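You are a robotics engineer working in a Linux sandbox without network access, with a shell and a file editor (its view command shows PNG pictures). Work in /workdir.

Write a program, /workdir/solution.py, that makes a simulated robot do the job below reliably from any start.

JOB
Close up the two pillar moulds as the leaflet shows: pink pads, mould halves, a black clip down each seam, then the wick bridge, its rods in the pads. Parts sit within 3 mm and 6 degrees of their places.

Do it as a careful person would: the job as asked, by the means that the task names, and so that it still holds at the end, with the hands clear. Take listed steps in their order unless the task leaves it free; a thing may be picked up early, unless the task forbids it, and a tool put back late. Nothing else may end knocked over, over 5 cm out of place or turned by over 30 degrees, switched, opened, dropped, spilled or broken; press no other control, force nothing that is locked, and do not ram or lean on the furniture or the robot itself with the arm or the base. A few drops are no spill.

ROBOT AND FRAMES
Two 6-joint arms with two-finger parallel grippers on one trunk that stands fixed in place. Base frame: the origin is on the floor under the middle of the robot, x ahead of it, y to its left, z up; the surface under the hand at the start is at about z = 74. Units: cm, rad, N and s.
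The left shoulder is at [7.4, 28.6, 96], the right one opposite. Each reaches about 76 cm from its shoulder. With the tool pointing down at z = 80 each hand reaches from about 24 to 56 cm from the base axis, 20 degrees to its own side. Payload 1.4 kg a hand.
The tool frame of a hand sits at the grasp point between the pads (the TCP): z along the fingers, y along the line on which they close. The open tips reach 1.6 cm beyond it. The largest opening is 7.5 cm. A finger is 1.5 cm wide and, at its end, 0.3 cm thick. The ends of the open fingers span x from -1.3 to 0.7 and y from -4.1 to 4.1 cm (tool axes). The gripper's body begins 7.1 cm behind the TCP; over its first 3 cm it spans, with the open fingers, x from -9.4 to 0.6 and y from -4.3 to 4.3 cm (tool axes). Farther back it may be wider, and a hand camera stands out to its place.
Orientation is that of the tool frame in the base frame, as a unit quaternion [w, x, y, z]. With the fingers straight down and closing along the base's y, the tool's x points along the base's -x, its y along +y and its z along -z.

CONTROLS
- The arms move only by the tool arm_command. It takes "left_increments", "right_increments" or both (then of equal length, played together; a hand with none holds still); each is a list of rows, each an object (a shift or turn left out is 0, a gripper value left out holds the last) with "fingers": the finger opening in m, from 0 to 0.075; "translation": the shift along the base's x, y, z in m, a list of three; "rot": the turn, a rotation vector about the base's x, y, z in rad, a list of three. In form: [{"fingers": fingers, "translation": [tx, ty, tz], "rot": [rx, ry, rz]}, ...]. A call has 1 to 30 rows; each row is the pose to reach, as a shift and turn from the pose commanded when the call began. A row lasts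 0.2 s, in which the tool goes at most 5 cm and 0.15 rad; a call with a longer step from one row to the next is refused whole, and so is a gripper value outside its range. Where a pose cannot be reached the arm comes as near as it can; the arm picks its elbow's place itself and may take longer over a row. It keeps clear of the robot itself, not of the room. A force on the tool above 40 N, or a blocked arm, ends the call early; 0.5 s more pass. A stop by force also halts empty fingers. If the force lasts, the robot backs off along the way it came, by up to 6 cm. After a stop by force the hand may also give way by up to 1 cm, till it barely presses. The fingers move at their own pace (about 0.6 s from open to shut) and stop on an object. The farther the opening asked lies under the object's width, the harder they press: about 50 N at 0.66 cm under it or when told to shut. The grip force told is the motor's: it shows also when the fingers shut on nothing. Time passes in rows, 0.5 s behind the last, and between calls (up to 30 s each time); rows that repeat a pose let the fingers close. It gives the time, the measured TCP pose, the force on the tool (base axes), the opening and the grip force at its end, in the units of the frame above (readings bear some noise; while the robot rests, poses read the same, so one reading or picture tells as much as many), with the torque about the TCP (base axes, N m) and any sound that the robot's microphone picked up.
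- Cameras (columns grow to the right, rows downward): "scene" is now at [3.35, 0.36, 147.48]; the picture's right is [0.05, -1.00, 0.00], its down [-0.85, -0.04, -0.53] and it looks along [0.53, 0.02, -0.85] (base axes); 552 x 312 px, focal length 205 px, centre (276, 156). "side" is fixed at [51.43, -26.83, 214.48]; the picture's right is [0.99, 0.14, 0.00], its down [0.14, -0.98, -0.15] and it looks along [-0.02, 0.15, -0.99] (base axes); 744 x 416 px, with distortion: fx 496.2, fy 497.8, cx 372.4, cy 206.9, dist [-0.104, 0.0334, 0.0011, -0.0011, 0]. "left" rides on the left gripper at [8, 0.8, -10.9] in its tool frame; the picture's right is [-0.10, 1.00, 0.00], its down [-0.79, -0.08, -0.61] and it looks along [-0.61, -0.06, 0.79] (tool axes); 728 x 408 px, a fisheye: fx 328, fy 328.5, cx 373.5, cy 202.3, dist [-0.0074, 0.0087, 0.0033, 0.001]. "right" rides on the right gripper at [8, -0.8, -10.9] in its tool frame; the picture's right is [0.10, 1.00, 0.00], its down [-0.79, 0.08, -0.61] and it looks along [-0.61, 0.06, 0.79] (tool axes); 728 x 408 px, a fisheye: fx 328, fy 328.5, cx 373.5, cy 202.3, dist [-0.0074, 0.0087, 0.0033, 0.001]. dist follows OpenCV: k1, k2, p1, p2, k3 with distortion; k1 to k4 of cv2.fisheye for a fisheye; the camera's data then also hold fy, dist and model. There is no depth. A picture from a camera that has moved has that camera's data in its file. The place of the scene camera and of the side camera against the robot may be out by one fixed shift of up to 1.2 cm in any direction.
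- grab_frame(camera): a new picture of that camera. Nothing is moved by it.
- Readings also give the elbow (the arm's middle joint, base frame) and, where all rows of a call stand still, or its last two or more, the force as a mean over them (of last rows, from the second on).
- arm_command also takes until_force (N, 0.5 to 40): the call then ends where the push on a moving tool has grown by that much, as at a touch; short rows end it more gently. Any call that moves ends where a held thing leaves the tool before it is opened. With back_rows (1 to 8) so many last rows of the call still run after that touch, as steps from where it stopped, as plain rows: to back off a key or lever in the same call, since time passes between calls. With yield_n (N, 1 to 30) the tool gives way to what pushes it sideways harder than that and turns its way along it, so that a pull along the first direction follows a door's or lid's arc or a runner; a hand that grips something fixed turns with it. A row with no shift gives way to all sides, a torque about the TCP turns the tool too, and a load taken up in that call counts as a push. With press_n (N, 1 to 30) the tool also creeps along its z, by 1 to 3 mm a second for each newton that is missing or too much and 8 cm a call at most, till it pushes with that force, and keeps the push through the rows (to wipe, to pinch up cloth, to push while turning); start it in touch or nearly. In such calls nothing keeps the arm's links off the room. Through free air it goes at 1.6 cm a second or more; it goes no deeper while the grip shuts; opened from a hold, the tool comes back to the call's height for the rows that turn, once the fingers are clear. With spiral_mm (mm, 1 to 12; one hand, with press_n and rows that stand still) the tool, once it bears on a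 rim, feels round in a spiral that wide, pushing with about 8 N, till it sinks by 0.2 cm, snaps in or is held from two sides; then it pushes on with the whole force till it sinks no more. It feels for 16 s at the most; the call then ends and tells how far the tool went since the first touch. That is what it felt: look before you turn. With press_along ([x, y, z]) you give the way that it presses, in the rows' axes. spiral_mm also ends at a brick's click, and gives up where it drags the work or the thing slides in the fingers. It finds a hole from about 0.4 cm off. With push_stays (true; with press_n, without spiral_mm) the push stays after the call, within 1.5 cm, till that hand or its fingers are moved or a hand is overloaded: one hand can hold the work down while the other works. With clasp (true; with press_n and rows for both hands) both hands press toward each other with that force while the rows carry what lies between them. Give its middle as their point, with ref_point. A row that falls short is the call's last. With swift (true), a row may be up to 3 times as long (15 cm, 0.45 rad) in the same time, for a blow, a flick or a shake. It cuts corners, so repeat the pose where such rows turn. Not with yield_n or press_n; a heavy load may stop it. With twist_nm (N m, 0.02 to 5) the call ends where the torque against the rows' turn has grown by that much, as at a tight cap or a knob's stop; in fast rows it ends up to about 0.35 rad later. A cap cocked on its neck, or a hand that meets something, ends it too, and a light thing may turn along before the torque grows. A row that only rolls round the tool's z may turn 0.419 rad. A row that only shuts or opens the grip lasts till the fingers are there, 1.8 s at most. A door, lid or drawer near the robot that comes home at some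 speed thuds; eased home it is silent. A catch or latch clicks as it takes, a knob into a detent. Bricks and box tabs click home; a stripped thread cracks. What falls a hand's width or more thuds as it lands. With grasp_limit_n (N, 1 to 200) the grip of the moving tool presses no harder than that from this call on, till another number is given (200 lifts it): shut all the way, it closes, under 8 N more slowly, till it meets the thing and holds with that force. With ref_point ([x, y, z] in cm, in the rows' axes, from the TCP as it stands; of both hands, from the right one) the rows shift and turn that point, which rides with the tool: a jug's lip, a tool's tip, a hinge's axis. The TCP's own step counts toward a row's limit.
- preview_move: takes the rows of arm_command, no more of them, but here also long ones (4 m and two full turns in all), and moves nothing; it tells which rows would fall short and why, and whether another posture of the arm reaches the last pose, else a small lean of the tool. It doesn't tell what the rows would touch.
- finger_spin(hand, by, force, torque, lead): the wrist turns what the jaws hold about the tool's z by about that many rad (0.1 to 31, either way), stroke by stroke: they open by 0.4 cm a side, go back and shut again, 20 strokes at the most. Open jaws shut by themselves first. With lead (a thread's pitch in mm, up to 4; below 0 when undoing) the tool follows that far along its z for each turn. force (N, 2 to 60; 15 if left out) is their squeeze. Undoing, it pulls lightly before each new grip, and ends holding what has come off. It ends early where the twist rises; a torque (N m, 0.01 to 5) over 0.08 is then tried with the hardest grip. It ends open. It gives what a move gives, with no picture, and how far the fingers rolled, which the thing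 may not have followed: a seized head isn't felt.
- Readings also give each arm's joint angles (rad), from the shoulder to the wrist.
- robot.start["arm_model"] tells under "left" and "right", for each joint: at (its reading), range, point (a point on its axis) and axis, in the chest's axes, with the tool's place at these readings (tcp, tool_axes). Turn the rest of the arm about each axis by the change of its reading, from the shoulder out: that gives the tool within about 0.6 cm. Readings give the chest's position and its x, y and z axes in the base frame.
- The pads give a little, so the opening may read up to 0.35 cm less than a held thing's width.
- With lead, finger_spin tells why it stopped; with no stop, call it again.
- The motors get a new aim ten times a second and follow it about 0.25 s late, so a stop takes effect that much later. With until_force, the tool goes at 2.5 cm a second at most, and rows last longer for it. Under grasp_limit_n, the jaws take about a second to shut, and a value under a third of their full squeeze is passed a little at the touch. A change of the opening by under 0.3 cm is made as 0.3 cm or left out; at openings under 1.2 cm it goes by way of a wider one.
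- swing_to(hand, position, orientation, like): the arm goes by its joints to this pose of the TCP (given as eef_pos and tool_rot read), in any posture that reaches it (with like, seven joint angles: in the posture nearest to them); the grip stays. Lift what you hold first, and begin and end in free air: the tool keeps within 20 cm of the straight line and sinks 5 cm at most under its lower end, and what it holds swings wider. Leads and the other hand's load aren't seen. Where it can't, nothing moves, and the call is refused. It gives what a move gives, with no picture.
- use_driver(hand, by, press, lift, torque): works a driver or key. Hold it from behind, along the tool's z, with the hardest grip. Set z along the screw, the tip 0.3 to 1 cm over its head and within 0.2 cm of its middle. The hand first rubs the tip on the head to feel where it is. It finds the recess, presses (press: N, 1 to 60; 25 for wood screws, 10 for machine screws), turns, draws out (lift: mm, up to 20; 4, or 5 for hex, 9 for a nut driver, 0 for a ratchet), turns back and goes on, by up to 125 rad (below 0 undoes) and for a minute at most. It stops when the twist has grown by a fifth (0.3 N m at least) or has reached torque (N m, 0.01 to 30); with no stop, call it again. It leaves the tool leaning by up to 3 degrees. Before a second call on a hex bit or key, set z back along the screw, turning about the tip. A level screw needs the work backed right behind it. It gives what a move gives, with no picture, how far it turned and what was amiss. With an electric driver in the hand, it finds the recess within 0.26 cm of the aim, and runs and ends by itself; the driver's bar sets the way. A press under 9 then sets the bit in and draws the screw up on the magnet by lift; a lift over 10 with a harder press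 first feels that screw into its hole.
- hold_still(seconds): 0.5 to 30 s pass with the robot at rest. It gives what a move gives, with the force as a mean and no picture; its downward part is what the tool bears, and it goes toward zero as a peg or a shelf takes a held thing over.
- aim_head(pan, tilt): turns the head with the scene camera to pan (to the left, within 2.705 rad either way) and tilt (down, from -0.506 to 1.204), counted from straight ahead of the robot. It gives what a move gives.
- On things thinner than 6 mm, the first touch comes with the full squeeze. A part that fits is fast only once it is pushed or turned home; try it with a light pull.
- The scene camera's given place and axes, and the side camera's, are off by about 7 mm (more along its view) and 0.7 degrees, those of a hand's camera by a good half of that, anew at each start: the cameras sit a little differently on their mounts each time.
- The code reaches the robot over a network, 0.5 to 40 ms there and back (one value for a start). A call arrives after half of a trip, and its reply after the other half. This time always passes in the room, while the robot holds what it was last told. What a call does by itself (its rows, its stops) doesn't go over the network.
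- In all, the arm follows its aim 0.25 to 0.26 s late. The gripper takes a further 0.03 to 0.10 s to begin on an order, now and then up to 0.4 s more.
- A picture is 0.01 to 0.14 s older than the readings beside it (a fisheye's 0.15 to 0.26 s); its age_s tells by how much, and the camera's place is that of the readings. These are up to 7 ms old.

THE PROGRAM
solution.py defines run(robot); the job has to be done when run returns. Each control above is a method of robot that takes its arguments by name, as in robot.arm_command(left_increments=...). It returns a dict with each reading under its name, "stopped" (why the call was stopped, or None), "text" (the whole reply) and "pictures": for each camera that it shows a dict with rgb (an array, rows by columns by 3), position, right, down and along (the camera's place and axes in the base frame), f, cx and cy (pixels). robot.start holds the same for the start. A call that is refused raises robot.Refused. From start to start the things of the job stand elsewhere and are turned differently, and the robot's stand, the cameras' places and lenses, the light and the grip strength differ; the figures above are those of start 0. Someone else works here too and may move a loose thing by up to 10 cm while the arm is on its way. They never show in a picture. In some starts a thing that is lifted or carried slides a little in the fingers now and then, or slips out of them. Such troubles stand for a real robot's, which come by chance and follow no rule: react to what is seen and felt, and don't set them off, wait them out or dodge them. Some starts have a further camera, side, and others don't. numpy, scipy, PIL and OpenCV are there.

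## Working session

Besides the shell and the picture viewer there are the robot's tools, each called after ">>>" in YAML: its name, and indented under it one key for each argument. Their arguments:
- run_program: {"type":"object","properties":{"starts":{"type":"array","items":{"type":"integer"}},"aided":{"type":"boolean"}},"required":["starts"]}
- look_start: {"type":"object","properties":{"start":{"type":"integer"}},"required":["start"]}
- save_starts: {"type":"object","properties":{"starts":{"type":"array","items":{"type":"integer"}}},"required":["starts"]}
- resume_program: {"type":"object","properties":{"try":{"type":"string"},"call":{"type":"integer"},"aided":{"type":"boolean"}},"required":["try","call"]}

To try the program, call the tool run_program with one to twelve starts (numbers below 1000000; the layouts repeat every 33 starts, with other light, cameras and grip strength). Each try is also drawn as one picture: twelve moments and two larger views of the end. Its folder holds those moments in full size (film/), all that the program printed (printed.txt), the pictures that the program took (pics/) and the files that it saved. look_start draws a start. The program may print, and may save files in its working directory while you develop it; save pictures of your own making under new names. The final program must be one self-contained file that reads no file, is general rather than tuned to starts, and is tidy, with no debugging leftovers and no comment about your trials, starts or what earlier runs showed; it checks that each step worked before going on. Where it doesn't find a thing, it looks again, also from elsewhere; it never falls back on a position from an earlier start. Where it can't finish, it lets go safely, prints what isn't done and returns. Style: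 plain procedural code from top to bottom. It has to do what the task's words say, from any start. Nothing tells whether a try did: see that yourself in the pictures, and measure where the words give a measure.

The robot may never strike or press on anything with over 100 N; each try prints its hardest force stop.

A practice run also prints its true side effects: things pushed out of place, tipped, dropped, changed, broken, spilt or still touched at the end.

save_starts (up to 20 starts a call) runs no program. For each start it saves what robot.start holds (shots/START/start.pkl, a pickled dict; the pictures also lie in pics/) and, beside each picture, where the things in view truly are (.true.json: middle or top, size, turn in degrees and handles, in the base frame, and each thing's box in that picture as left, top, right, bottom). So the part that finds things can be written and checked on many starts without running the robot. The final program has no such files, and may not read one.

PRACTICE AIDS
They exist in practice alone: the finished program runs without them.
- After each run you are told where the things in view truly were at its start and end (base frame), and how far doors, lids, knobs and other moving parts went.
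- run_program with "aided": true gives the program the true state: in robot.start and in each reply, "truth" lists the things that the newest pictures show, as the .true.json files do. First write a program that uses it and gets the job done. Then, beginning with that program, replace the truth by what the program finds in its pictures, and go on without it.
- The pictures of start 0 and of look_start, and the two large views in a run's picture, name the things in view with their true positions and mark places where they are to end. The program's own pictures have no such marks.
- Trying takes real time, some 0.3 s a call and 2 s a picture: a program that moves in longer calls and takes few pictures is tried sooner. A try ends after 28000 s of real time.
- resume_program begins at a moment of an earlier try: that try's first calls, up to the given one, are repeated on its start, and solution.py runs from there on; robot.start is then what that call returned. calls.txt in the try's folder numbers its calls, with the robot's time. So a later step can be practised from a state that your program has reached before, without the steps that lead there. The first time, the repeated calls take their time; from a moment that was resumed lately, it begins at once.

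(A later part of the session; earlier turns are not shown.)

```bash
cd /workdir/dev; cat src/5_search.py src/6_track.py
```

```text
# ---------------------------------------------------------------- searching a picture for things

GROUND = np.stack(np.meshgrid(np.arange(20.0, 100), np.arange(-80.0, 80), [TABLE], indexing="ij"), -1)[:, :, 0]
CLEAR_MATCH = 0.77


def table_region(view, covered):
    """Which points of GROUND the head's picture shows as table, the covered pixels counting as such."""
    bare = view["bare"] | cv2.dilate(np.uint8(covered), np.ones((5, 5)))
    pixels = project(view, GROUND)
    table = sample(cv2.medianBlur(bare, 5), pixels, cv2.INTER_NEAREST) * in_picture(view, pixels, 0)
    _, labels, stats, _ = cv2.connectedComponentsWithStats(cv2.morphologyEx(table, cv2.MORPH_OPEN, np.ones((5, 5))))
    return labels == 1 + np.argmax(np.r_[stats[1:, 4], 0])


def in_work_area(point):
    return 13 < point[0] < 85 and abs(point[1]) < 75


def expected_colours(view, above=0.0):
    """For each pixel, the colour of the known body that it should show, if that lies above this height."""
    grid = np.stack(np.meshgrid(*(np.arange(1.5, count, 4) for count in view["size"])), -1)
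    rays = rays_of(view, grid).reshape(-1, 3)
    depth, colour, _ = cast(view, rays)
    colour[apply(camera_of(view), rays * depth[:, None])[:, 2] < above] = BACKGROUND
    colour = np.where(in_picture(view, grid, 0), colour.reshape(grid.shape[:2]), UNMODELLED).astype(np.uint8)
    return cv2.erode(cv2.resize(colour, tuple(view["size"]), interpolation=cv2.INTER_NEAREST), np.ones((5, 5)))


def clues_for(view, kind):
    """For each colour of a lost thing, how much each pixel speaks for or against its being there. Rods are thin and grey."""
    expected, clues = expected_colours(view), {}
    open_ground = expected_colours(view, TABLE + PLATE_TOP + 0.1) == BACKGROUND
    for colour in set(SHAPES[kind]["colours"]):
        fits = stray = view["colours"][colour]
        if colour == UNMODELLED:
            stray = 1.5 * cv2.dilate(cv2.morphologyEx(fits, cv2.MORPH_TOPHAT, np.ones((11, 11))), np.ones((3, 3)))
        unexplained = (expected != colour) & (expected != UNMODELLED)
        clues[colour] = np.float32(stray * unexplained - (1 - fits) * (0.1 + 0.5 * open_ground))
    return clues


def stray_patches(view, kind, clues):
    """The patches (left, top, width, height, area) that could show a lost thing, each with its spot on the table."""
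    shape, patches = SHAPES[kind], []
    for patch in cv2.connectedComponentsWithStats(np.uint8(clues[shape["colours"][0]] > 0.1))[2][1:]:
        if patch[4] > 10:
            spot = on_level(view, patch[:2] + patch[2:4] / 2, TABLE + min(shape["middle"][2], 3))
            radius = shape["radius"] * pixels_per_cm(view, spot)
            if 0.08 < patch[4] / radius ** 2 < 8 and patch[2:4].max() > 0.7 * radius and in_work_area(spot):
                patches.append((patch, spot))
    return patches


def silhouette(view, shape, T, centre, scale, border=32):
    """A small picture of the shape's colour numbers round this pixel."""
    T = inverse(camera_of(view)) @ T
    quads = apply(T, shape["quads"])
    shown = np.flatnonzero((shape["normals"] @ T[:3, :3].T * quads[:, 0]).sum(1) < 0)
    shown = shown[np.argsort(-shape["colours"][shown])]
    corners = np.round(((lens(view, quads[shown]) - centre) * scale + border) * 16).astype(np.int32)
    canvas = np.full((2 * border + 1, 2 * border + 1), BACKGROUND, np.uint8)
    for quad, colour in zip(corners, shape["colours"][shown]):
        cv2.fillConvexPoly(canvas, quad, int(colour), shift=4)
    return canvas


def crops_round(view, clues, centre, scale, borders):
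    """The clues round a pixel, so scaled, and the pixels that they are taken from."""
    grid = centre + np.stack(np.meshgrid(*(np.arange(-border, border + 1) for border in borders)), -1) / scale
    return {colour: sample(image, grid) * in_picture(view, grid, 0) for colour, image in clues.items()}, grid


def standing_at(view, kind, yaw, pixel):
    """The pose in which a thing, so turned, stands on the table with its middle at this pixel."""
    middle = SHAPES[kind]["middle"]
    return pose(on_level(view, pixel, TABLE + middle[2]), Z * yaw) @ pose(-middle)


def likely_poses(view, kind, clues, patch):
    """The upright poses whose silhouettes best cover a patch, with how well they do."""
    shape, centre, circle = SHAPES[kind], patch[:2] + patch[2:4] / 2, []
    scale = 26 / shape["radius"] / pixels_per_cm(view, on_level(view, centre, TABLE + shape["middle"][2]))
    crops, grid = crops_round(view, clues, centre, scale, (patch[2:4] * scale / 2).astype(int) + 38)
    for yaw in np.arange(0, STANCES[kind][0][1], 7.5) * DEG:
        canvas = silhouette(view, shape, standing_at(view, kind, yaw, centre), centre, scale)
        cover = sum(cv2.matchTemplate(crop, np.float32(canvas == colour), cv2.TM_CCORR)
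                    for colour, crop in crops.items() if colour != UNMODELLED)
        _, best, _, corner = cv2.minMaxLoc(cover)
        circle.append((best / scale / np.sqrt(patch[4] * (canvas < UNMODELLED).sum() + 1.0),
                       standing_at(view, kind, yaw, grid[corner[1] + 32, corner[0] + 32])))
    peaks = [entry for i, entry in enumerate(circle)
             if entry[0] >= max(0.15, circle[i - 1][0], circle[(i + 1) % len(circle)][0])]
    return sorted(peaks, key=lambda entry: -entry[0])[:3]


def unhidden(view, points, slack):
    """Which of these points the picture should show, if what lies this close before them doesn't count."""
    points = apply(inverse(camera_of(view)), points)
    return in_picture(view, lens(view, points)) & (cast(view, unit(points))[0] > np.linalg.norm(points, axis=1) - slack)


def share_in_view(view, thing):
    return unhidden(view, apply(place(thing), shape_of(thing)["corners"]), 2 * shape_of(thing)["radius"]).mean()


def share_on_table(view, body):
    """How much of a body's outline that should stand against the table does so."""
    marks = visible_marks(view, [body])
    outward = 1.0 * (marks["after"] == BACKGROUND) - (marks["before"] == BACKGROUND)
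    pixels = project(view, mark_points(marks)) + 3.5 * outward[:, None] * marks["across"]
    return sample(view["bare"], pixels[None, outward != 0]).mean() if abs(outward).sum() > 11 else 0.6


def match_of(body):
    return body["agrees"] * body["seen"] / (body["seen"] + 3) + 0.15 * body["creases"]


def try_pose(view, body, T, cov):
    """Fit one body alone, beginning at this pose. Returns how well it then matches the picture, and its pose."""
    body["T"] = T
    for reaches in ((8, 5, 3), (3, 2)):
        marks = visible_marks(view, [rider for rider in WORLD["bodies"] if rides_on(rider, body)])
        fine_fit(view, marks, [body], [T], cov, reaches)
    grade(view, marks, [body])
    return match_of(body), body["T"]


def over(point, body):
    """Whether a point lies over a body whose place is known."""
    return body["state"] != "lost" and (abs(apply(inverse(place(body)), point)) < shape_of(body)["half size"])[:2].all()


def credit(view, body, score):
    """A match's score, less if it is half hidden, not on the table, or where a like thing proved not to be."""
    middle, backdrop = middle_of(body), share_on_table(view, body)
    on_table = in_work_area(middle) and (body is WORLD["base"] or not over(middle, WORLD["base"]))
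    score *= min(1, share_in_view(view, body) + 0.4) * on_table
    score = score * backdrop + 0.25 if view["eye"] is WORLD["eyes"]["scene"] else score * min(1, backdrop + 0.65)
    refuted = sum(kind == body["kind"] and np.linalg.norm(spot - middle) < 2.5 for kind, spot in WORLD["refuted"])
    return score - 0.04 * min(refuted, 3), body["T"]


def best_match(view, body):
    """The best score and pose for a lost body: where it last was, or standing on a patch that nothing else explains."""
    kind = "loaded block" if body["kind"] == "block" and things("stored") else body["kind"]
    last, clues, starts = body["T"], clues_for(view, kind), [(0.5, body["T"])]
    for patch, _ in stray_patches(view, kind, clues):
        starts += likely_poses(view, kind, clues, patch)
    body["state"], matches = "loose", []
    for cover, T in starts:
        fit, _ = try_pose(view, body, T, spread(0.5, 0.03, 0.1, 6))
        matches.append(credit(view, body, 0.65 * fit + 0.35 * min(cover, 1)))
    body.update(state="lost", T=last)
    return max(matches, key=lambda match: match[0])


def search(view):
    """Find as many of the lost things as this picture shows clearly."""
    found, hopeless = [], set()
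    while True:
        wanted = {body["kind"]: body for body in things("lost") if body["kind"] not in hopeless and not body["fell"]}
        if not wanted:
            return found
        first = next(iter(wanted))
        rivals = [body for kind, body in wanted.items() if kind == first or kind[:3] == first[:3] == "pad"]
        (score, T), body = max(((best_match(view, body), body) for body in rivals), key=lambda pair: pair[0][0])
        TRACE("search", body["kind"], round(score, 2), T[:3, 3].round(1))
        if score < CLEAR_MATCH:
            hopeless.add(first)
        else:
            set_loose(body, T, spread(1.5, 0.03, 0.1, 8))
            found.append(body)


# ---------------------------------------------------------------- making out how a fallen thing lies
# This takes views from several sides, each with its clues for the thing.

def densest_spot(views, shape, near):
    """The point round this place that has most about it that looks like the shape from all sides."""
    grid = np.moveaxis(np.mgrid[-25:25, -25:25, :24], 0, -1) * 0.6 + [*near[:2], TABLE]
    votes = np.mean([sample(view["clues"][shape["colours"][0]], project(view, grid.reshape(50, -1, 3))) for view in views], 0)
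    mass = gaussian_filter(votes.clip(0).reshape(grid.shape[:3]) ** 4, shape["radius"] / 1.5, mode="constant")
    return grid.reshape(-1, 3)[mass.argmax()]


def shifted(kind, T, step):
    """A thing's pose after a step in its own axes, the turns being about its bulk and measured at its ends."""
    bulk = SHAPES[kind]["bulk"]
    sizes = np.ptp(bulk, axis=0) / 2
    return T @ turned_about(pose(step[:3]), bulk.min(0) + sizes, step[3:] / np.sqrt(sizes @ sizes - sizes ** 2))


def uncovered(step, sights, kind, T):
    """The share of the clues that a thing's silhouettes don't explain after this step; more if it sinks into the table."""
    T = shifted(kind, T, step)
    share = 1 + 0.3 * max(TABLE - 0.2 - underside(kind, T), 0)
    for view, centre, scale, crops, weight in sights:
        canvas = silhouette(view, SHAPES[kind], T, centre, scale, 100)
        share -= weight * sum(crop[canvas == colour].sum() for colour, crop in crops.items())
    return share


def best_covers(views, kind, near):
    """The few poses near a place whose silhouettes best cover the clues, with how well they do."""
    shape, sights = SHAPES[kind], []
    spot = densest_spot(views, shape, near)
    for view in views:
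        centre, scale = project(view, spot), 100 / (1.2 * shape["radius"] + 2) / pixels_per_cm(view, spot)
        crops = crops_round(view, view["clues"], centre, scale, (100, 100))[0]
        sights.append((view, centre, scale, crops, 1 / len(views) / (crops[shape["colours"][0]].clip(0).sum() + 100)))
    turns = Rotation.from_quat(np.random.default_rng(0).normal(size=(1000, 4))).as_rotvec()
    poses = [pose(spot, turn) @ pose(-shape["bulk"].mean(0)) for turn in turns]
    covers = [(1 - uncovered(np.zeros(6), sights, kind, T), T) for T in poses]
    for count, stride in ((60, 1.0), (30, -1.0), (16, 1.0), (8, -0.5), (8, 0.3)):
        covers = sorted(covers, key=lambda cover: -cover[0])[:count]
        for number, (_, T) in enumerate(covers):
            options = {"maxfev": 150, "initial_simplex": stride * np.eye(7, 6)}
            best = minimize(uncovered, np.zeros(6), (sights, kind, T), "Nelder-Mead", options=options)
            covers[number] = 1 - best.fun, shifted(kind, T, best.x)
    return covers
# ---------------------------------------------------------------- keeping track from picture to picture

UNREST, SEAT_PLAY = spread(0.02, 0.002, 0.01, 0.2), spread(0.07, 0.03, 0.7, 1.2)
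# A camera's error has a steady part, a part due to offsets in the joints' readings, and a rest that changes as they move.
HAND_ERRORS = spread(0.7, 0.7, 1, 1), spread(0.6 * DEG, 0.6 * DEG, 2.5, 2.5), spread(0.35, 0.35, 0.9, 0.9)
HEAD_ERRORS = spread(0.6, 0.6, 1.7, 1.7), np.eye(6), spread(0.08, 0.08, 0.23, 0.23)
ALONG_PADS = np.outer(*[[2.5, 1, 2.5, 1, 2.5, 1]] * 2)     # widens a held thing's play in the ways that it can slide


def allow_for_motion(eye, joints, effects, unrest=0.0):
    """Carry a camera's error over to these joints, whose offsets have these effects on it."""
    kept = np.exp(-np.linalg.norm(joints - eye["joints"]) / 0.6 - unrest)
    causes = [eye, eye["steady"], eye["offsets"]]
    blend = np.c_[kept * np.eye(6), (1 - kept) * np.eye(6), effects - kept * eye["effects"]]
    mix = np.eye(len(WORLD["cov"]))
    mix[np.ix_(rows_of([eye]), rows_of(causes))] = blend
    WORLD["cov"] = mix @ WORLD["cov"] @ mix.T
    loosen(eye, (1 - kept ** 2) * eye["unsteady"])
    error = blend @ np.concatenate([as_step(cause["T"]) for cause in causes])
    eye.update(T=pose(error[:3], error[3:]), joints=joints, effects=effects)


def fit_all(view, shown, expected):
    """Fit the edges of the shown bodies together. Returns the covariance that results."""
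    for reaches in ((12, 8, 5), (4, 3, 2)):
        marks = visible_marks(view, shown)
        cov = fine_fit(view, marks, WORLD["bodies"], expected, WORLD["cov"], reaches)
    grade(view, marks, shown)
    return cov


def doubtful(body):
    return body["seen"] >= 12 and body["agrees"] < 0.5


def forget(thing):
    """Count a thing as lost. If a part is lost at the same spot again, it may be lying down."""
    middle = middle_of(thing)
    relocate(thing, place(thing), np.eye(6))
    thing.update(state="lost", seat=None, slot=np.zeros(6), kind="unread clip" if thing["kind"] == "clip" else thing["kind"])
    thing["fell"] |= any(kind == thing["kind"] and np.linalg.norm(spot - middle) < 4 for kind, spot in WORLD["refuted"])
    WORLD["refuted"].append((thing["kind"], middle))


def plainly_gone(view, thing):
    near = view["eye"] is WORLD["eyes"]["scene"] or pixels_per_cm(view, middle_of(thing)) > 8
    return thing["agrees"] < 0.35 and near and share_in_view(view, thing) > 0.5


def find_nearby(view, thing):
    """Try to fit a loose thing that is not quite where it was thought to be. Tells whether that worked."""
    T, seen, agreed, kept = thing["T"], thing["seen"], thing["agrees"], WORLD["cov"].copy()
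    flat = abs(on_support(thing["kind"], T)[2, 3] - T[2, 3]) < 0.2
    lever = T[:3, 3] - middle_of(thing)
    leeway = spread(0.6, 0.02, 0.1, 8, lever) if flat else spread(0.4, 0.4, 7, 4, lever)
    loosen(thing, leeway)
    rough_fit(view, visible_marks(view, [thing]), thing)
    try_pose(view, thing, thing["T"], leeway / 4)
    TRACE("nearby", thing["kind"], thing["number"], thing["state"], seen, round(agreed, 2), thing["seen"], round(thing["agrees"], 2), np.round(apart(T, thing["T"]), 2))
    if thing["seen"] > max(15, 0.6 * seen) and thing["agrees"] > max(0.65, agreed + 0.2):
        return True
    WORLD["cov"] = kept
    thing.update(T=T, seen=seen, agrees=agreed)
    return False


def follow_slide(view, thing, slides, droops, leeway):
    """See whether a held or just seated thing matches the picture clearly better when slid down or drooping so far."""
    T, first, grades = thing["T"], thing["first rest"], {name: thing[name] for name in ("seen", "agrees", "creases")}
    starts = [pose(-slide * frame_of(thing)[2, :3]) @ first for slide in slides]
    starts += [turned_about(first, PINCH, Y * droop * DEG) for droop in droops]
    matches = [(match_of(thing) + 0.1, T, grades)]
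    for start in starts if grades["agrees"] < 0.92 else ():
        score, slid = try_pose(view, thing, start, leeway * thing["play"])
        if thing["seen"] >= max(15, 0.7 * grades["seen"]) and thing["agrees"] > grades["agrees"] + 0.06:
            matches.append((score, slid, {name: thing[name] for name in grades}))
    score, slid, grades = max(matches, key=lambda match: match[0])
    thing.update(T=slid, **grades)
    if slid is not T:
        TRACE("slid", thing["kind"], round(matches[0][0] - 0.1, 2), round(score, 2), thing["seen"], (step_between(thing["rest"], slid) * np.repeat([10, 1 / DEG], 3)).round(1))
        thing["rest"] = slid


def track(view):
    """Bring all poses in line with a picture, and forget loose things that are plainly not where they were."""
    eye, expected = view["eye"], [body["T"] for body in WORLD["bodies"]]
    in_hand = [body for body in solids() if rides_on(body, eye)][-1:]
    shown = [body for body in solids() if body["kind"] != "fingers" and body["state"] != "held"] + in_hand
    shown += [thing for thing in things("held") if thing["offered"] and not rides_on(thing, eye)]
    marks = visible_marks(view, shown)
    for body in [eye] + in_hand:
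        rough_fit(view, marks, body)
    cov = fit_all(view, shown, expected)
    misfits = [body for body in shown if doubtful(body) and body["state"] != "fixed"]
    if misfits:
        sound = [body for body in shown if not any(body is misfit for misfit in misfits)]
        fit_all(view, sound, expected)
        for thing in (thing for thing in misfits if thing["state"] == "loose"):
            if find_nearby(view, thing):
                sound.append(thing)
            elif plainly_gone(view, thing):
                TRACE("forget", thing["kind"], thing["number"])
                forget(thing)
            expected[thing["number"]] = thing["T"]
        cov = fit_all(view, sound, expected)
    WORLD["cov"] = cov
    for thing in things("held"):
        if rides_on(thing, eye) or thing["offered"]:
            droops = (-9, -4.5, 4.5, 9) if thing["kind"] == "bridge" or thing["fell"] else ()
            follow_slide(view, thing, (0, 0.3, 0.6, 0.9), droops, ALONG_PADS)


def probe_light(view, points):
    """The brightness at those rows of points that the picture shows; nothing if they look too close together."""
    pixels = project(view, points)
    across, along = pixels[0, -1] - pixels[0, 0], pixels[-1, 0] - pixels[0, 0]
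    rows = unhidden(view, points.reshape(-1, 3), 0.15).reshape(len(points), -1).all(1)
    if rows.sum() < 4 or abs(np.linalg.det([across, along])) < 6 * np.linalg.norm([across, along], axis=1).max():
        return None
    return np.log(sample(view["linear"], pixels[rows]).sum(2) + 0.003) / 2


def end_contrasts(view, thing):
    """How much the brightness varies over the middle of a part's top and of its foot; nan for an end that isn't seen."""
    top = 2 * shape_of(thing)["middle"][2]
    end = np.array([[[x, y, top] for y in np.linspace(-0.65, 0.65, 5)] for x in np.linspace(-0.65, 0.65, 5)])
    lights = [probe_light(view, apply(place(thing) @ flip, end)) for flip in (np.eye(4), upended(thing["kind"]))]
    return np.array([np.nan if light is None else np.ptp(light) for light in lights])


def read_pad(view, pad):
    """Tell which way up a fallen pad is by the hole in its top."""
    top, foot = end_contrasts(view, pad)
    TRACE("hole", top, foot)
    if top < 0.35 or foot > 0.45:
        pad["T"] = pad["T"] @ upended(pad["kind"])


def read_clip(view, clip):
    """Weigh which side of a clip has the slot, a black stripe down its middle, and which of its ends is closed."""
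    side = np.array([[[-0.97, y, z] for y in (-0.68, -0.15, 0.15, 0.68)] for z in np.linspace(1.5, 3.7, 7)])
    quarters, T, votes = [pose(turn=Z * turn * np.pi / 2) for turn in range(4)], place(clip), np.zeros(6)
    steep = abs(unit(camera_of(view)[:3, 3] - middle_of(clip)) @ T[:3, 2]) > 0.87
    for number, quarter in enumerate(quarters):
        light = probe_light(view, apply(T @ quarter, side))
        if light is not None:
            stripe = np.median(light[:, [0, 3]].min(1) - light[:, 1:3].min(1))
            votes[number] = 2 * (stripe > 0.5) - (np.median(np.ptp(light[:, 1:3], axis=1)) + abs(stripe) < 0.25 and not steep)
    if clip["fell"]:
        contrasts = end_contrasts(view, clip)
        votes[4:] = 1.0 * (contrasts > 0.7) - (contrasts < 0.4)
    TRACE("stripe", clip["number"], votes, clip["slot"])
    slot = clip["slot"] = np.clip(clip["slot"] + votes, -1, 3)
    second, first = np.argsort(slot[:4])[-2:]
    if slot[first] > slot[second] and (slot[4] != slot[5] or not clip["fell"]):
        turn = quarters[first] @ (upended("clip") if slot[4] > slot[5] else np.eye(4))
        clip.update(kind="clip", T=clip["T"] @ turn, slot=np.array([slot[first], -1, -1, -1, -1, 0]))
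    else:
        clip["kind"] = "unread clip"


def square_up(view, clip):
    """A clip looks much the same in other turns about its length; keep the one that matches best."""
    T = clip["T"]
    matches = [(match_of(clip) + 0.05, T)]
    matches += [try_pose(view, clip, T @ pose(turn=Z * turn * DEG), spread(0.2, 0.02, 0.1, 8)) for turn in (-30, 30, 45)]
    clip["T"] = max(matches, key=lambda match: match[0])[1]
    grade(view, visible_marks(view, [clip]), [clip])
    if apart(T, clip["T"])[1] > 15 * DEG:
        TRACE("squared", clip["number"], [round(match[0], 2) for match in matches])
        loosen(clip, spread(0.1, 0, 0, 4))
        clip.update(kind="unread clip", slot=np.zeros(6))


def check_still_seated(thing):
    """Forget a seated part when two pictures that show the base well, and should show the part, do not."""
    if thing["seen"] > 12 * min(shape_of(thing)["radius"], 6) and WORLD["base"]["agrees"] > 0.6:
        thing["strikes"] += 1
    if thing["seen"] > 12 and thing["agrees"] > 0.25:
        thing["strikes"] = 0
    if thing["strikes"] > 1:
        TRACE("unseated", thing["seat"])
        thing.update(fell=True, strikes=0)
        forget(thing)


def reconsider(view, thing):
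    """Look for a loose thing that matches only so-so as if it were lost, and take a clearly better pose for it."""
    T, grades = thing["T"], {name: thing[name] for name in ("seen", "agrees", "creases")}
    thing["state"] = "lost"
    score, other = best_match(view, thing)
    thing["state"] = "loose"
    match = try_pose(view, thing, other, spread(0.1, 0.03, 0.1, 1))[0]
    distance, angle = apart(T, other)
    TRACE("reconsider", thing["kind"], thing["number"], grades["seen"], round(match_of(grades), 2), thing["seen"], round(match, 2), round(score, 2), round(distance, 1), round(angle / DEG))
    if score > CLEAR_MATCH and match > match_of(grades) + 0.1 and distance < 15:
        relocate(thing, other, spread(1.5, 0.03, 0.1, 8))
    else:
        thing.update(T=T, **grades)


def given_pose(picture):
    return pose_from_axes(*(picture[name] for name in ("position", "right", "down", "along")))


def take_in(camera, picture):
    """Learn what a picture tells."""
    eye = WORLD["eyes"][camera]
    eye["reading"] = given_pose(picture) @ inverse(eye["mount"])
    allow_for_motion(eye, eye["joints"], eye["effects"], 0.05)
    for thing in things("loose"):
        loosen(thing, UNREST)
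    for thing in things("held", "seated", "stored"):
        relocate(thing, frame_of(thing) @ thing["rest"], thing["play"], thing["parent"])
    view = make_view(picture, eye)
    track(view)
    if search(view):
        track(view)
    for clip in things("loose"):
        if clip["kind"].endswith("clip") and clip["seen"] > 25:
            if clip["agrees"] < 0.88 and abs(clip["T"][2, 2]) > 0.9:
                square_up(view, clip)
            if clip["agrees"] > 0.7:
                read_clip(view, clip)
    for thing in things("loose") if camera in SIDE else ():
        if thing["fell"]:
            if family(thing["kind"]) == "pad" and match_of(thing) > 0.7 and pixels_per_cm(view, middle_of(thing)) > 9:
                read_pad(view, thing)
        elif family(thing["kind"]) in ("pad", "half") and thing["seen"] > 40 and thing["agrees"] < 0.88:
            reconsider(view, thing)
    for thing in things("seated"):
        check_still_seated(thing)
    return view


def look(camera):
    return take_in(camera, WORLD["robot"].grab_frame(camera=camera)["pictures"][camera])
```

```bash
cd /workdir/dev; cat src/7_motion.py; cat t_survey.py; cat mall.sh; cat mock.py; cat tail.py; cat build.py
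```

```text
# ---------------------------------------------------------------- moving the arms

PINCH = np.array([0.2, 0.0, 1.0])     # the middle of the fingers' hold, in tool axes
CARRY_LEVEL = TABLE + 13.5
PARKED = {hand: np.array([0.8 * side, -0.25, 1.9, 1.2, 0, 0]) for hand, side in SIDE.items()}
LEANS = np.array(sorted(np.arange(-30, 70, 0.25), key=abs)) * DEG
WIND_UP = np.array([0.012, -0.018, -0.016, 0.032, 0.028, 0.018])
# The outermost points of a shut gripper, the four of the fingertips first, each with its share of the opening.
GRIPPER_CORNERS = np.array([[x, side * y, z, side * share] for x, y, z, share in (
    (0.7, 0.2, 1.6, 0.5), (-0.3, 0.2, 1.6, 0.5), (-10.0, 4.7, -5.7, 0.15), (1.0, 4.7, -6.6, 0.2),
    (8.7, 2.2, -9.8, 0), (10.2, 2.2, -11.7, 0)) for side in (-1, 1)])


class Setback(Exception):
    """A step did not work; the part is to be looked for and tried again."""


def note(reply):
    """Keep the readings of a reply."""
    for hand, arm in WORLD["arms"].items():
        turn = Rotation.from_quat(np.roll(reply[hand + "_tool_rot"], -1)).as_rotvec()
        arm["eye"]["reading"] = pose(reply[hand + "_eef_pos"], turn)
        arm["fingers"]["opening"] = max(reply[hand + "_gripper_width"], 0)
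        joints = solve_arm(hand, arm["eye"]["reading"])[0]
        allow_for_motion(arm["eye"], joints, joint_effects(hand, joints))
    allow_for_motion(WORLD["eyes"]["scene"], np.array(reply["head pan, tilt"]), np.zeros((6, 6)))


def finger_pose(hand):
    return place(WORLD["arms"][hand]["fingers"])


def held_by(hand):
    return next((thing for thing in things("held") if thing["parent"] is WORLD["arms"][hand]["fingers"]), None)


def arm_errors(hand):
    """The offsets of an arm's joints, and the fingers' pose against the tool's pose once these are allowed for."""
    eye = WORLD["eyes"][hand]
    offsets = as_step(eye["offsets"]["T"])
    return offsets, inverse(tool_pose(hand, eye["joints"] + offsets)) @ finger_pose(hand)


def joints_for(hand, poses):
    """The joints' readings at which the fingers truly have these poses, and the room left to the arm's limits."""
    offsets, rest = arm_errors(hand)
    return solve_arm(hand, poses @ inverse(rest), offsets)


def fingers_at(hand, joints):
    offsets, rest = arm_errors(hand)
    return tool_pose(hand, joints + offsets) @ rest


def play(hand, commands, opening=None):
    """Command these poses, one a row."""
    arm = WORLD["arms"][hand]
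    for first in range(0, len(commands), 22):
        chunk = commands[first:first + 22]
        steps = [step_between(arm["command"], T) for T in chunk]
        grip = {} if opening is None else {"fingers": float(opening) / 100}
        rows = [{"translation": (step[:3] / 100).tolist(), "rot": step[3:].tolist(), **grip} for step in steps]
        reply = WORLD["robot"].arm_command(**{hand + "_increments": rows})
        note(reply)
        arm["command"] = arm["eye"]["reading"] if reply["stopped"] else chunk[-1]
        if reply["stopped"]:
            raise Setback(reply["stopped"])


def rows_along(hand, nodes, speed=4.0):
    """Rows that lead from the present command through these commands, beginning and ending gently."""
    nodes = [WORLD["arms"][hand]["command"]] + list(nodes)
    steps = np.array([step_between(a, b) for a, b in zip(nodes, nodes[1:])])
    elbow_way = 16 * abs(np.diff(solve_arm(hand, np.array(nodes))[0][:, 2]))
    ways = np.maximum(np.linalg.norm(steps[:, :3], axis=1), elbow_way)
    lengths = np.maximum(ways / speed, np.linalg.norm(steps[:, 3:], axis=1) / 0.135)
    ends = np.r_[0, np.cumsum(lengths + 1e-6)]
    count = int(np.ceil(ends[-1])) + 2
    pace = np.minimum(np.minimum(np.arange(count), np.arange(count)[::-1]) + 1, 3)
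    marks = np.interp(np.cumsum(pace) / pace.sum() * ends[-1], ends, np.arange(len(nodes))) - 1e-9
    return [nudged(nodes[int(mark)], steps[int(mark)] * (mark % 1)) for mark in marks]


def command_for(hand, goal):
    """The command that should take the fingers to a pose close by, the arm trailing it as it does now."""
    return nudged(WORLD["arms"][hand]["command"], step_between(finger_pose(hand), goal))


def glide(hand, goal, speed=1.0):
    rows = rows_along(hand, [command_for(hand, goal)], speed)
    play(hand, rows + rows[-1:])


def lagging(hand):
    distance, angle = apart(WORLD["arms"][hand]["command"], WORLD["arms"][hand]["eye"]["reading"])
    return distance > 1.8 or angle > 4 * DEG


def ease_off(hand):
    """Stop pushing, and stay put. If the arm still lags then, the robot has given up a command by itself."""
    arm = WORLD["arms"][hand]
    play(hand, rows_along(hand, [arm["eye"]["reading"]], 1.0))
    if lagging(hand):
        TRACE("resync", apart(arm["command"], arm["eye"]["reading"]))
        arm["command"] = arm["eye"]["reading"]


def steer(hand, goal):
    """Come down on a pose close by, every joint arriving from the same side each time, so that its slack repeats."""
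    joints = solve_arm(hand, command_for(hand, within_reach(hand, goal)))[0]
    way = [tool_pose(hand, np.clip(joints + share * WIND_UP, JOINT_LOW, JOINT_HIGH)) for share in (1, 0.6, 0.3, 0.1, 0, 0)]
    play(hand, rows_along(hand, way[:1], 2.0) + way)
    lag = step_between(way[-1], WORLD["arms"][hand]["eye"]["reading"])[:3]
    if lag[2] > 1.5 or np.linalg.norm(lag) > 2.5:
        ease_off(hand)
        raise Setback("the hand meets something")


def set_fingers(hand, opening):
    play(hand, [WORLD["arms"][hand]["command"]] * 3, opening)


def corners_along(axis, poses, openings):
    """One coordinate of the gripper's corners, for each pose of the fingers."""
    rows = poses[..., axis, :]
    return rows[..., :3] @ GRIPPER_CORNERS[:, :3].T + rows[..., 3:] + (rows[..., 1] * openings)[..., None] * GRIPPER_CORNERS[:, 3]


def lowest_point(hand, T):
    """The height of the lowest point of the gripper and its load, with the fingers at this pose."""
    thing, lowest = held_by(hand), corners_along(2, T, 7.5).min()
    return min(lowest, underside(thing["kind"], T @ thing["T"])) if thing else lowest


def first_in_reach(hand, poses):
    return poses[np.minimum(joints_for(hand, np.asarray(poses))[1], 0).argmax()]


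def within_reach(hand, T):
    """This pose of the fingers, leaned about the foot of their load no more than the arm needs."""
    thing = held_by(hand)
    pivot = apply(T, thing["T"][:3, 3] if thing else PINCH)
    axis = unit(np.cross(apply(T, -WRIST_TO_TCP) - SHOULDER[hand], Z))
    leaned = np.tile(pose(pivot), (len(LEANS), 1, 1))
    leaned[:, :3, :3] = Rotation.from_rotvec(np.outer(LEANS, axis)).as_matrix()
    return first_in_reach(hand, leaned @ pose(-pivot) @ T)


def upward(T):
    """The way up from a pose. Close to the robot's stand it slants away from that."""
    return unit(Z + X * np.clip((STAND_FRONT + 5 - T[0, 3]) / 4, 0, 0.7))


def way_out(thing, T):
    """The direction in which open fingers at this pose leave a part: along a mould's wall, else up in their own plane."""
    if thing["kind"].startswith("half"):
        return place(thing)[:3, 2]
    return unit(upward(T) - upward(T) @ T[:3, 1] * T[:3, 1] - abs(T[2, 1]) * 3 * T[:3, 2])


def way_up(hand, T):
    """Poses of the fingers from T straight up to where all is clear of the things on the table."""
    way, lift = [within_reach(hand, T)], 0
    while lowest_point(hand, way[-1]) < CARRY_LEVEL and lift < 25:
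        lift += min(1.5, CARRY_LEVEL + 0.2 - lowest_point(hand, way[-1]))
        way.append(within_reach(hand, raised(T, lift)))
    return way


def travel(hand, goal, opening=None):
    """Take the fingers up, across and down to a pose."""
    up, down = way_up(hand, finger_pose(hand)), way_up(hand, goal)[::-1]
    ends = np.clip(joints_for(hand, np.array([up[-1], down[0]]))[0], JOINT_LOW, JOINT_HIGH)
    across = [way_up(hand, fingers_at(hand, joints))[-1] for joints in np.linspace(*ends, 14)[1:-1]]
    way = joints_for(hand, np.array(up[1:] + across + down))[0]
    rows = rows_along(hand, [tool_pose(hand, joints) for joints in way])
    play(hand, rows + rows[-1:], opening)
    if lagging(hand):
        TRACE("lagging", apart(WORLD["arms"][hand]["command"], WORLD["arms"][hand]["eye"]["reading"]))
        ease_off(hand)


def park(hand):
    """Take an arm out of the other's way and out of the head's view."""
    goal = fingers_at(hand, PARKED[hand])
    if apart(finger_pose(hand), goal)[0] > 4:
        travel(hand, goal)
exec(open('/workdir/dev/h.py').read())
import os
LOG=[]; TRACE=lambda *a: LOG.append(a); ims=[]; seen=set()
def first_calls(d,n):
    f=open(d+'/calls.pkl','rb'); return [pickle.load(f) for _ in range(n)]
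def upgrade():
    WORLD.setdefault('refuted',[])
for d in sorted(glob.glob('/workdir/runs/01*_start*')):
    s=int(d.split('start')[1])
    if s in seen: continue
    seen.add(s); c=[c for c in first_calls(d,6) if c['state']][0]
    restore(c); upgrade(); t=time.time(); view=take_in('scene',c['reply']['pictures']['scene'],WORLD['joints']['scene']); t=time.time()-t
    tr=layout(s); errs=[(b['kind'],np.linalg.norm(error_to(b,tr)[0])) for b in things('loose')]
    sc=[float(a[2]) for a in LOG if a[0]=="search"]; LOG.clear()
    print(s,round(t,1),round(view["picture"]["f"]),sc,'lost',[b['kind'] for b in things('lost')],'wrong',[(k,round(e,1)) for k,e in errs if e>2.5])
    im=draw(view,0.7); ims.append(im)
mont(ims,'/workdir/v/a.png',4,1,False)
cd /workdir; export OMP_NUM_THREADS=1
python dev/mock.py $(seq 0 16) > /tmp/m0.txt 2>&1 &
python dev/mock.py $(seq 17 32) > /tmp/m1.txt 2>&1; wait; cat /tmp/m0.txt /tmp/m1.txt | sed 's/no grip reaches it/NG/g' | cut -c1-330
"""kinematic mock with perfect sight: mock.py [-v] layouts"""
exec(open('/workdir/dev/h.py').read())
VERB='-v' in sys.argv; LOG=[]
def TRACE(*a):
    if VERB and a[0] not in('  miss','closed','pressed'): print(*a)
    if a[0]=='plan' and (a[2]!='held' or a[5]): LOG.append(f"{a[1].split()[-1][0]+a[1][-1]}{a[3][0].upper()}{a[5]}"+('*' if a[7]>=1 else '')+(f'({a[9]:.0f})' if a[9]>5 else '')+('>' if a[-1] is not None else ''))
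    if a[0]=='set aside': LOG.append('ASIDE')
    if a[0]=='SETBACK': LOG.append(f'!!{a[1]}')
START=pickle.load(open('/workdir/shots/0/start.pkl','rb'))
GC=surface_points(gripper_shape(2)['quads'],2.)
class Robot:
    class Refused(Exception): pass
    def __init__(s,L):
        s.T={h:pose(START[h+'_eef_pos'],Rotation.from_quat(np.roll(START[h+'_tool_rot'],-1)).as_rotvec()) for h in SIDE}
        s.w={h:7.5 for h in SIDE}; s.start={**START,**s.reply()}; s.L=L; s.t=0; s.warn={}; s.n=0
    def reply(s):
        r={'stopped':None,'head pan, tilt':[0,1]}
        for h in SIDE: r.update({h+'_eef_pos':s.stop(h,s.T[h])[:3,3],h+'_tool_rot':np.roll(Rotation.from_matrix(s.T[h][:3,:3]).as_quat(),1),h+'_gripper_width':s.w[h],h+'_wrist_force':[0,0,0],h+'_joint angles':np.zeros(7)})
        return r
    def stop(s,h,T):
        th=held_by(h) if WORLD.get('robot') is s else None
        if not th: return T
        P=T@th['T']; floor=74.
        if th['kind']=='bridge': floor=74.6
        for k,seat in SEATS.values():
            q=place(WORLD['base'])@seat
            if k==th['kind'] and np.linalg.norm(q[:2,3]-P[:2,3])<1: floor=q[2,3]
        return raised(T,max(0,floor-P[2,3])) if P[2,2]>.9 else T
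    def aim_head(s,**k): return s.reply()
    def bad(s,k,v):
        k=f'{k}@{len(LOG)}'; s.warn[k]=min(s.warn.get(k,9),round(float(v),2))
    def arm_command(s,**k):
        (key,rows),=k.items(); h=key.split('_')[0]; T0=s.T[h]; prev=T0; Ts=[]
        assert len(rows)<=30
        for r in rows:
            T=nudged(T0,np.r_[np.array(r['translation'])*100,r['rot']]); d,a=apart(prev,T); prev=T; Ts.append(s.stop(h,T))
            assert d<5 and a<.15,(d,a)
            if 'fingers' in r:
                assert 0<=r['fingers']<=.075
                b=min((b for b in solids() if family(b['kind']) in STRAIGHT_LIFT),key=lambda b:np.linalg.norm(apply(place(b),CLOUDS[b['kind']])-apply(T,PINCH),axis=1).min())
                s.w[h]=r['fingers']*100 or grip_width(b['kind'],inverse(place(b))@T)
        Ts=np.array(Ts); s.T[h]=prev; s.t+=.2*len(rows)+.7; s.n+=1
        room=solve_arm(h,Ts)[1].min()
        if room<-.027: s.bad('reach',room)
        th=held_by(h)
        for b in solids():
            if b['kind'] in CLOUDS and b is not th:
                P=apply(place(b),CLOUDS[b['kind']]); g=gripper_gaps(Ts,P,s.w[h]).min() if s.w[h]>0 else 1
                if g<-.3:
                    s.bad('hit '+b['kind'],g)
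                    if VERB:
                        import traceback; G=gripper_gaps(Ts,P,s.w[h]); T=Ts[G.argmin()]; p=P[np.argmin([gripper_gaps(T[None],q[None],s.w[h])[0] for q in P])]
                        print('HIT',b['kind'],[f.name for f in traceback.extract_stack()[4:-2]],G.round(1),'tool',apply(inverse(T),p),'w',s.w[h],'at',p)
                if th and len(rows)>12 and apart(T0,prev)[0]>7:
                    from scipy.spatial import cKDTree
                    g=cKDTree(P).query(np.concatenate([apply(T@th['T'],CLOUDS[th['kind']]) for T in Ts[3:]]))[0].min()
                    if g<.6: s.bad('load '+b['kind'],g)
        low=min(lowest_point(h,T) for T in Ts)-TABLE
        o=[x for x in SIDE if x!=h][0]; g=gripper_gaps(Ts,apply(s.T[o],GC),s.w[h]).min()
        if g<2: s.bad('hands',g)
        if low<-.45: s.bad('table',low)
        return s.reply()
def look(camera):
    R=WORLD['robot']
    for k,T in R.L:
        b=next((b for b in things('lost') if b['kind'].endswith(k)),None)
        if b: set_loose(b,T,np.eye(6)); b['kind']=k
    R.L=[]
    for b in WORLD['bodies']: b.update(seen=50,agrees=1.)
def chart_table(view):
    c=pickle.load(open('/workdir/dev/charts.pkl','rb')) if glob.glob('/workdir/dev/charts.pkl') else {}
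    if S in c: WORLD['free table'],WORLD['clutter']=c[S]; return
    if 'free table' in WORLD: return
    hull=cv2.convexHull(np.array([place(b)[:2,3] for b in things('loose')],np.float32)); WORLD['clutter']=np.zeros((0,3))
    WORLD['free table']=np.array([[x,y,74.] for x in range(23,70,3) for y in range(-50,50,3) if cv2.pointPolygonTest(hull,(x,y),True)>-1])
def follow_slide(*a): pass
import io,contextlib
if __name__=='__main__':
  for S in ([int(a) for a in sys.argv[1:] if a[0]!='-'] or range(33)):
    R=Robot(layout(S)); LOG.clear(); t=time.time(); out=io.StringIO()
    with contextlib.redirect_stdout(sys.stdout if VERB else out): run(R)
    print(S,' '.join(LOG[:24]),out.getvalue().split('\n')[-2:][0][:8],R.warn or '',f'{R.t:.0f}s cpu{time.time()-t:.0f}',flush=True)


# ================= development tail
import time, pickle, traceback, base64, zlib
np.set_printoptions(suppress=True, linewidth=200, precision=2)
DEV = {"n": 0, "clock": 0, "log": None, "truth": None, "pic": 0}
def TRACE(*a):
    if DEV["log"] is None: DEV["log"] = open("trace.txt", "w")
    print(f"[{DEV['n']} p{DEV['pic']-1} t{DEV['clock']:.0f}]", *a, file=DEV["log"], flush=True)
def state_bytes():
    return pickle.dumps({k: v for k, v in WORLD.items() if k != "robot"})
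class Spy:
    def __init__(self, robot):
        self.robot, self.start, self.Refused, self.out = robot, robot.start, robot.Refused, open("calls.pkl", "wb")
    def __getattr__(self, name):
        def call(**kw):
            state = state_bytes() if name == "grab_frame" else None
            r = getattr(self.robot, name)(**kw)
            DEV["n"] += 1; DEV["clock"] = r.get("clock", DEV["clock"]); DEV["pic"] += name == "grab_frame"
            text = r.get("text", ""); extra = (text.split("clock:")[0] + " ".join(text.split("head pan")[-1].split("\n")[1:])).strip()
            if name != "grab_frame" and (r.get("stopped") or extra): TRACE("REPLY", r.get("stopped"), extra[:300])
            pickle.dump({"n": DEV["n"], "name": name, "kw": kw, "state": state, "reply": {k: v for k, v in r.items() if k != "pictures" or name == "grab_frame"}}, self.out); self.out.flush()
            return {k: v for k, v in r.items() if k != "truth"}
        return call
real_run = run
def run(robot):
    t = time.process_time()
    try:
        if "RESUME" in globals():
            WORLD.update(pickle.loads(zlib.decompress(base64.b64decode(RESUME))), robot=Spy(robot))
            resumed()
        else:
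            real_run(Spy(robot))
    except Exception:
        TRACE(traceback.format_exc()); print(traceback.format_exc()[-400:])
    TRACE("END cpu", time.process_time() - t)
"""build.py [final] | [resume RUN PIC script]  -> /workdir/solution.py"""
import sys,glob,re,pickle,base64,zlib
src=''.join(open(f).read().rstrip('\n')+'\n\n\n' for f in sorted(glob.glob('/workdir/dev/src/*.py'))).rstrip('\n')+'\n'
def calls(run):
    f=open(glob.glob(f'/workdir/runs/{run}/calls.pkl')[0],'rb')
    while True:
        try: yield pickle.load(f)
        except Exception: return
if sys.argv[1:2]==['final']:
    src=re.sub(r'^ *TRACE\(.*\n','',src,flags=re.M)
else:
    src+=open('/workdir/dev/tail.py').read()
    if sys.argv[1:2]==['resume']:
        pics=[c for c in calls(sys.argv[2]) if c['state']]; c=pics[int(sys.argv[3])]
        src+='RESUME=%r\n'%base64.b64encode(zlib.compress(c['state']))+open(sys.argv[4]).read()
        print('resume at call',c['n']-1)
compile(src,'s','exec'); open('/workdir/solution.py','w').write(src); print(src.count('\n'),'lines')
```

```bash
cd /workdir/dev; cat h.py; cat mfall.py; cat src/3_bodies.py
```

```text
# dev harness: loads the program's source and gives truth + drawing helpers
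import glob,pickle,json,sys,time
sys.path.insert(0,'/workdir/dev')
QUIET=[False]
def TRACE(*a):
    if not QUIET[0]: print(*a)
def SNAP(*a,**k): pass
for f in sorted(glob.glob('/workdir/dev/src/*.py')): exec(compile(open(f).read(),f,'exec'))
import lay
from mont import mont
np.set_printoptions(suppress=True,linewidth=200,precision=2)
NAMES={'pillar mould base':'base','six-sided floor pad':'pad6','square floor pad':'pad4','six-sided mould half':'half6','square mould half':'half4','seam clip':'clip','wick bridge':'bridge','rod block':'block'}
def truth_poses(ts):
    out=[]
    for t in ts:
        k=NAMES.get(t['name'])
        if k:
            T=pose(t['centre'],Z*t['yaw']*DEG)@pose(-SHAPES[k]['middle'])
            if t['tilt']<3: T[2,3]=t['foot_top_z'][0]
            out.append((k,T))
    return out
@functools.lru_cache(None)
def layout(s):
    ts=lay.things(s%33)
    out=truth_poses(ts)
    if not any(k=='block' for k,_ in out): out.append(('block',on_support('block',[T for k,T in out if k=='bridge'][0])))
    return out
PERIOD={'pad6':60,'pad4':90,'unread clip':90,'block':180,'loaded block':180,'bridge':180}
def yaw_of(T): return np.degrees(np.arctan2(T[1,0],T[0,0]))
def error_to(body,tr):
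    k={'unread clip':'clip','loaded block':'block'}.get(body['kind'],body['kind']); P=place(body)
    T=min((T for kk,T in tr if kk==k),key=lambda T:np.linalg.norm(T[:3,3]-P[:3,3])); p=PERIOD.get(body['kind'],360)
    return P[:3,3]-T[:3,3],(yaw_of(P)-yaw_of(T)+p/2)%p-p/2
def draw(view,scale=2,gamma=0.7,text=None):
    im=(255*(view['picture']['rgb'][:,:,::-1]/255.)**gamma).astype(np.uint8)
    im=cv2.resize(im,None,fx=scale,fy=scale,interpolation=cv2.INTER_CUBIC)
    m=visible_marks(view,[b for b in solids()])
    if len(m['owner']):
        px=project(view,mark_points(m)); off,found=find_edges(view,m,px,2.5)
        for p,o,f,ol in zip(px,off,found,m['outline']):
            c=((0,255,0) if ol else (255,255,0)) if f and abs(o)<1 else (0,255,255) if f else (0,0,255) if ol else (255,0,255)
            cv2.circle(im,tuple(np.round(((p+.5)*scale-.5)*16).astype(int)),12,c,-1,cv2.LINE_AA,4)
    if view['picture'].get('model')=='fisheye': im=im[::-1,::-1].copy()
    if text: cv2.putText(im,text,(4,16),0,0.55,(0,255,255),1,cv2.LINE_AA)
    return im
def classmap(view):
    cols=np.array([(180,180,0),(0,128,255),(180,80,255),(60,160,200),(255,255,255)],float)
    im=np.clip(np.stack(view['colours'],-1)@cols,0,255).astype(np.uint8)
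    return im[::-1,::-1].copy() if view['picture'].get('model')=='fisheye' else im
def calls(run):
    f=open(sorted(glob.glob(f'/workdir/runs/{run}/calls.pkl')+glob.glob(f'/workdir/runs/{run}_*/calls.pkl'))[0],'rb'); out=[]
    while True:
        try: out.append(pickle.load(f))
        except Exception: return out
def runname(r): return r.replace(':','_start')
def pics(run): return [c for c in calls(runname(run)) if c['state']]
def restore(c):
    WORLD.clear(); WORLD.update(pickle.loads(c['state']))
    WORLD.setdefault('refuted',[]); WORLD.setdefault('tried poses',[]); WORLD.setdefault('block',[b for b in WORLD['bodies'] if b['kind']=='block'][0])
    for b in WORLD['bodies']:
        for k,v in {'fell':False,'offered':False,'begun':False,'detour':False,'set aside':False,'seat':None,'bad grips':[],'strikes':0}.items(): b.setdefault(k,v)
        if 'rest' in b: b.setdefault('first rest',b['rest'])
        if 'slot' in b and len(b['slot'])==4: b['slot']=np.zeros(6) if b['kind']!='clip' else np.array([0,-1,-1,-1,-1,0.])
    upgrade()
def upgrade():
    for cam,e in WORLD['eyes'].items():
        if 'offsets' not in e:
            e['offsets']=add_body('error',np.eye(4),HAND_ERRORS[1])
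            e['joints']=solve_arm(cam,e['reading'])[0] if cam in SIDE else e['joints']
            e['effects']=joint_effects(cam,e['joints']) if cam in SIDE else np.zeros((6,6))
def replay(c):
    restore(c); cam=c['kw']['camera']
    return take_in(cam,c['reply']['pictures'][cam])
"""mfall.py kind roll spin layouts...: mock with one fallen part"""
import sys
A=sys.argv[1:]; __name__='x'
exec(open('/workdir/dev/mock.py').read())
A=[a for a in A if a!='-v']; kind,roll,spin=A[0],float(A[1]),float(A[2]); look0=look
def look(c):
    look0(c)
    for b in things('loose'):
        if b['T'][2,2]<.9: b['fell']=True
ALL=dict(SEATS); res=[]
for S in map(int,A[3:]):
    L=list(layout(S)); rng=np.random.default_rng(S); SEATS.update(ALL)
    i=[k for k,_ in L].index(kind); name=next(n for n in SEATS if SEATS[n][0]==kind); B=[T for k,T in L if k=='base'][0]
    pts=np.concatenate([apply(T,CLOUDS[k]) for j,(k,T) in enumerate(L) if j!=i])
    for _ in range(500):
        p=L[i][1][:3,3]+(B[:3,3]-L[i][1][:3,3])*rng.uniform(0,.6)+rng.normal(0,3+_/30,3)
        T=on_support(kind,pose(p,Z*rng.uniform(0,6.3))@pose(turn=X*roll*DEG)@pose(turn=Z*spin*DEG)@pose(-SHAPES[kind]['middle']))
        if np.linalg.norm(apply(T,CLOUDS[kind])[:,None,:2]-pts[::3,:2],axis=2).min()>1.5 and p[0]>25: break
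    L[i]=(kind,T); L=[L[i]]+L[:i]+L[i+1:]
    R=Robot(L); LOG.clear(); t=time.time(); set_up(R); survey(); th=next(b for b in things('loose') if b['fell']) if kind!='bridge' else WORLD['bodies'][-1]
    if kind=='bridge': set_loose(th,T,np.eye(6)); th['fell']=True
    th['begun']=True
    for n in SEATS:
        if n==name: break
        b=next(b for b in things('loose') if b['kind']==SEATS[n][0]); b['T']=B@SEATS[n][1]; settle(b,n)
    for b in WORLD['bodies']: b['set aside']=b is th
    with contextlib.redirect_stdout(sys.stdout if VERB else io.StringIO()):
        for _ in range(16):
            if name in open_seats() and not any('!!' in l for l in LOG): attempt(name,work_on,name)
    print(kind,roll,S,' '.join(LOG[:12]).replace('no grip reaches it','NG'),'ok' if name not in open_seats() else 'FAIL',R.warn or '',f'cpu{time.time()-t:.0f}',flush=True)
# ---------------------------------------------------------------- what is known of the world
# A body is a thing, a camera mount or a pair of fingers. Its pose "T" counts from its parent,
# or from its "reading" if it has none. WORLD["cov"] is the joint covariance of all these poses.

WORLD = {}


def spread(across, height, tilt, turn, lever=(0, 0, 0)):
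    """Covariance of a pose from its deviations in cm and degrees; the lever leads from its pivot to its origin."""
    swing = np.eye(6)
    swing[:3, 3:] = np.cross(lever, np.eye(3))
    root = swing * [across, across, height, tilt * DEG, tilt * DEG, turn * DEG]
    return root @ root.T


def add_body(kind, T, cov, parent=None, **notes):
    body = {"kind": kind, "number": len(WORLD["bodies"]), "T": T, "parent": parent, "reading": np.eye(4),
            "state": "fixed", "seat": None, "seen": 0, "agrees": 0.0, "creases": 0.0, "strikes": 0,
            "begun": False, "set aside": False, "fell": False, "offered": False, "detour": False,
            "slot": np.zeros(6), "hints": [], **notes}
    WORLD["bodies"].append(body)
    WORLD["cov"] = block_diag(WORLD["cov"], cov)
    return body


def rows_of(bodies):
    return np.concatenate([6 * body["number"] + np.arange(6) for body in bodies])


def cov_of(bodies):
    return WORLD["cov"][np.ix_(rows_of(bodies), rows_of(bodies))]


def loosen(body, cov):
    """Allow for the body having moved a little."""
    WORLD["cov"][np.ix_(rows_of([body]), rows_of([body]))] += cov


def relocate(body, world_pose, cov, parent=None):
    """Forget where the body was and begin anew from this pose."""
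    body["T"] = world_pose if parent is None else inverse(place(parent)) @ world_pose
    body["parent"] = parent
    WORLD["cov"][rows_of([body])] = 0
    WORLD["cov"][:, rows_of([body])] = 0
    loosen(body, cov)


def attach(thing, world_pose, play, parent, state):
    """Let a thing ride on a parent. In each picture it is then looked for anew, within this play."""
    relocate(thing, world_pose, play, parent)
    thing.update({"state": state, "rest": thing["T"], "first rest": thing["T"], "play": play})


def in_block():
    return place(WORLD["block"]) @ pose(Z * BRIDGE_IN_BLOCK)


def store(bridge):
    attach(bridge, in_block(), spread(0.1, 0.03, 1.5, 1), WORLD["block"], "stored")


def set_loose(thing, world_pose, cov):
    relocate(thing, world_pose, cov)
    thing.update({"state": "loose", "seat": None, "detour": False})


def frame_of(body):
    return body["reading"] if body["parent"] is None else place(body["parent"])


def place(body):
    return frame_of(body) @ body["T"]


def rides_on(body, carrier):
    return body is carrier or (body["parent"] is not None and rides_on(body["parent"], carrier))


def shape_of(body):
    if body["kind"] == "fingers":
        return gripper_shape(round(body["opening"] * 25) / 25)
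    return SHAPES.get(body["kind"])


def middle_of(body):
    return apply(place(body), shape_of(body)["middle"])


def solids():
    """The bodies that have a shape and a known place."""
    return [body for body in WORLD["bodies"]
            if shape_of(body) and not any(rides_on(body, lost) for lost in things("lost"))]


def things(*states):
    return [body for body in WORLD["bodies"] if body["state"] in states]


def upended(kind):
    """The turn that swaps the two ends of a part and leaves its open side as it is."""
    return turned_about(np.eye(4), SHAPES[kind]["middle"], (X if kind == "clip" else Y) * np.pi)


def underside(kind, T):
    return apply(T, SHAPES[kind]["corners"])[:, 2].min()


def on_support(kind, T, level=TABLE):
    """T moved up or down till the thing rests on this level."""
    return raised(T, level - underside(kind, T))
```

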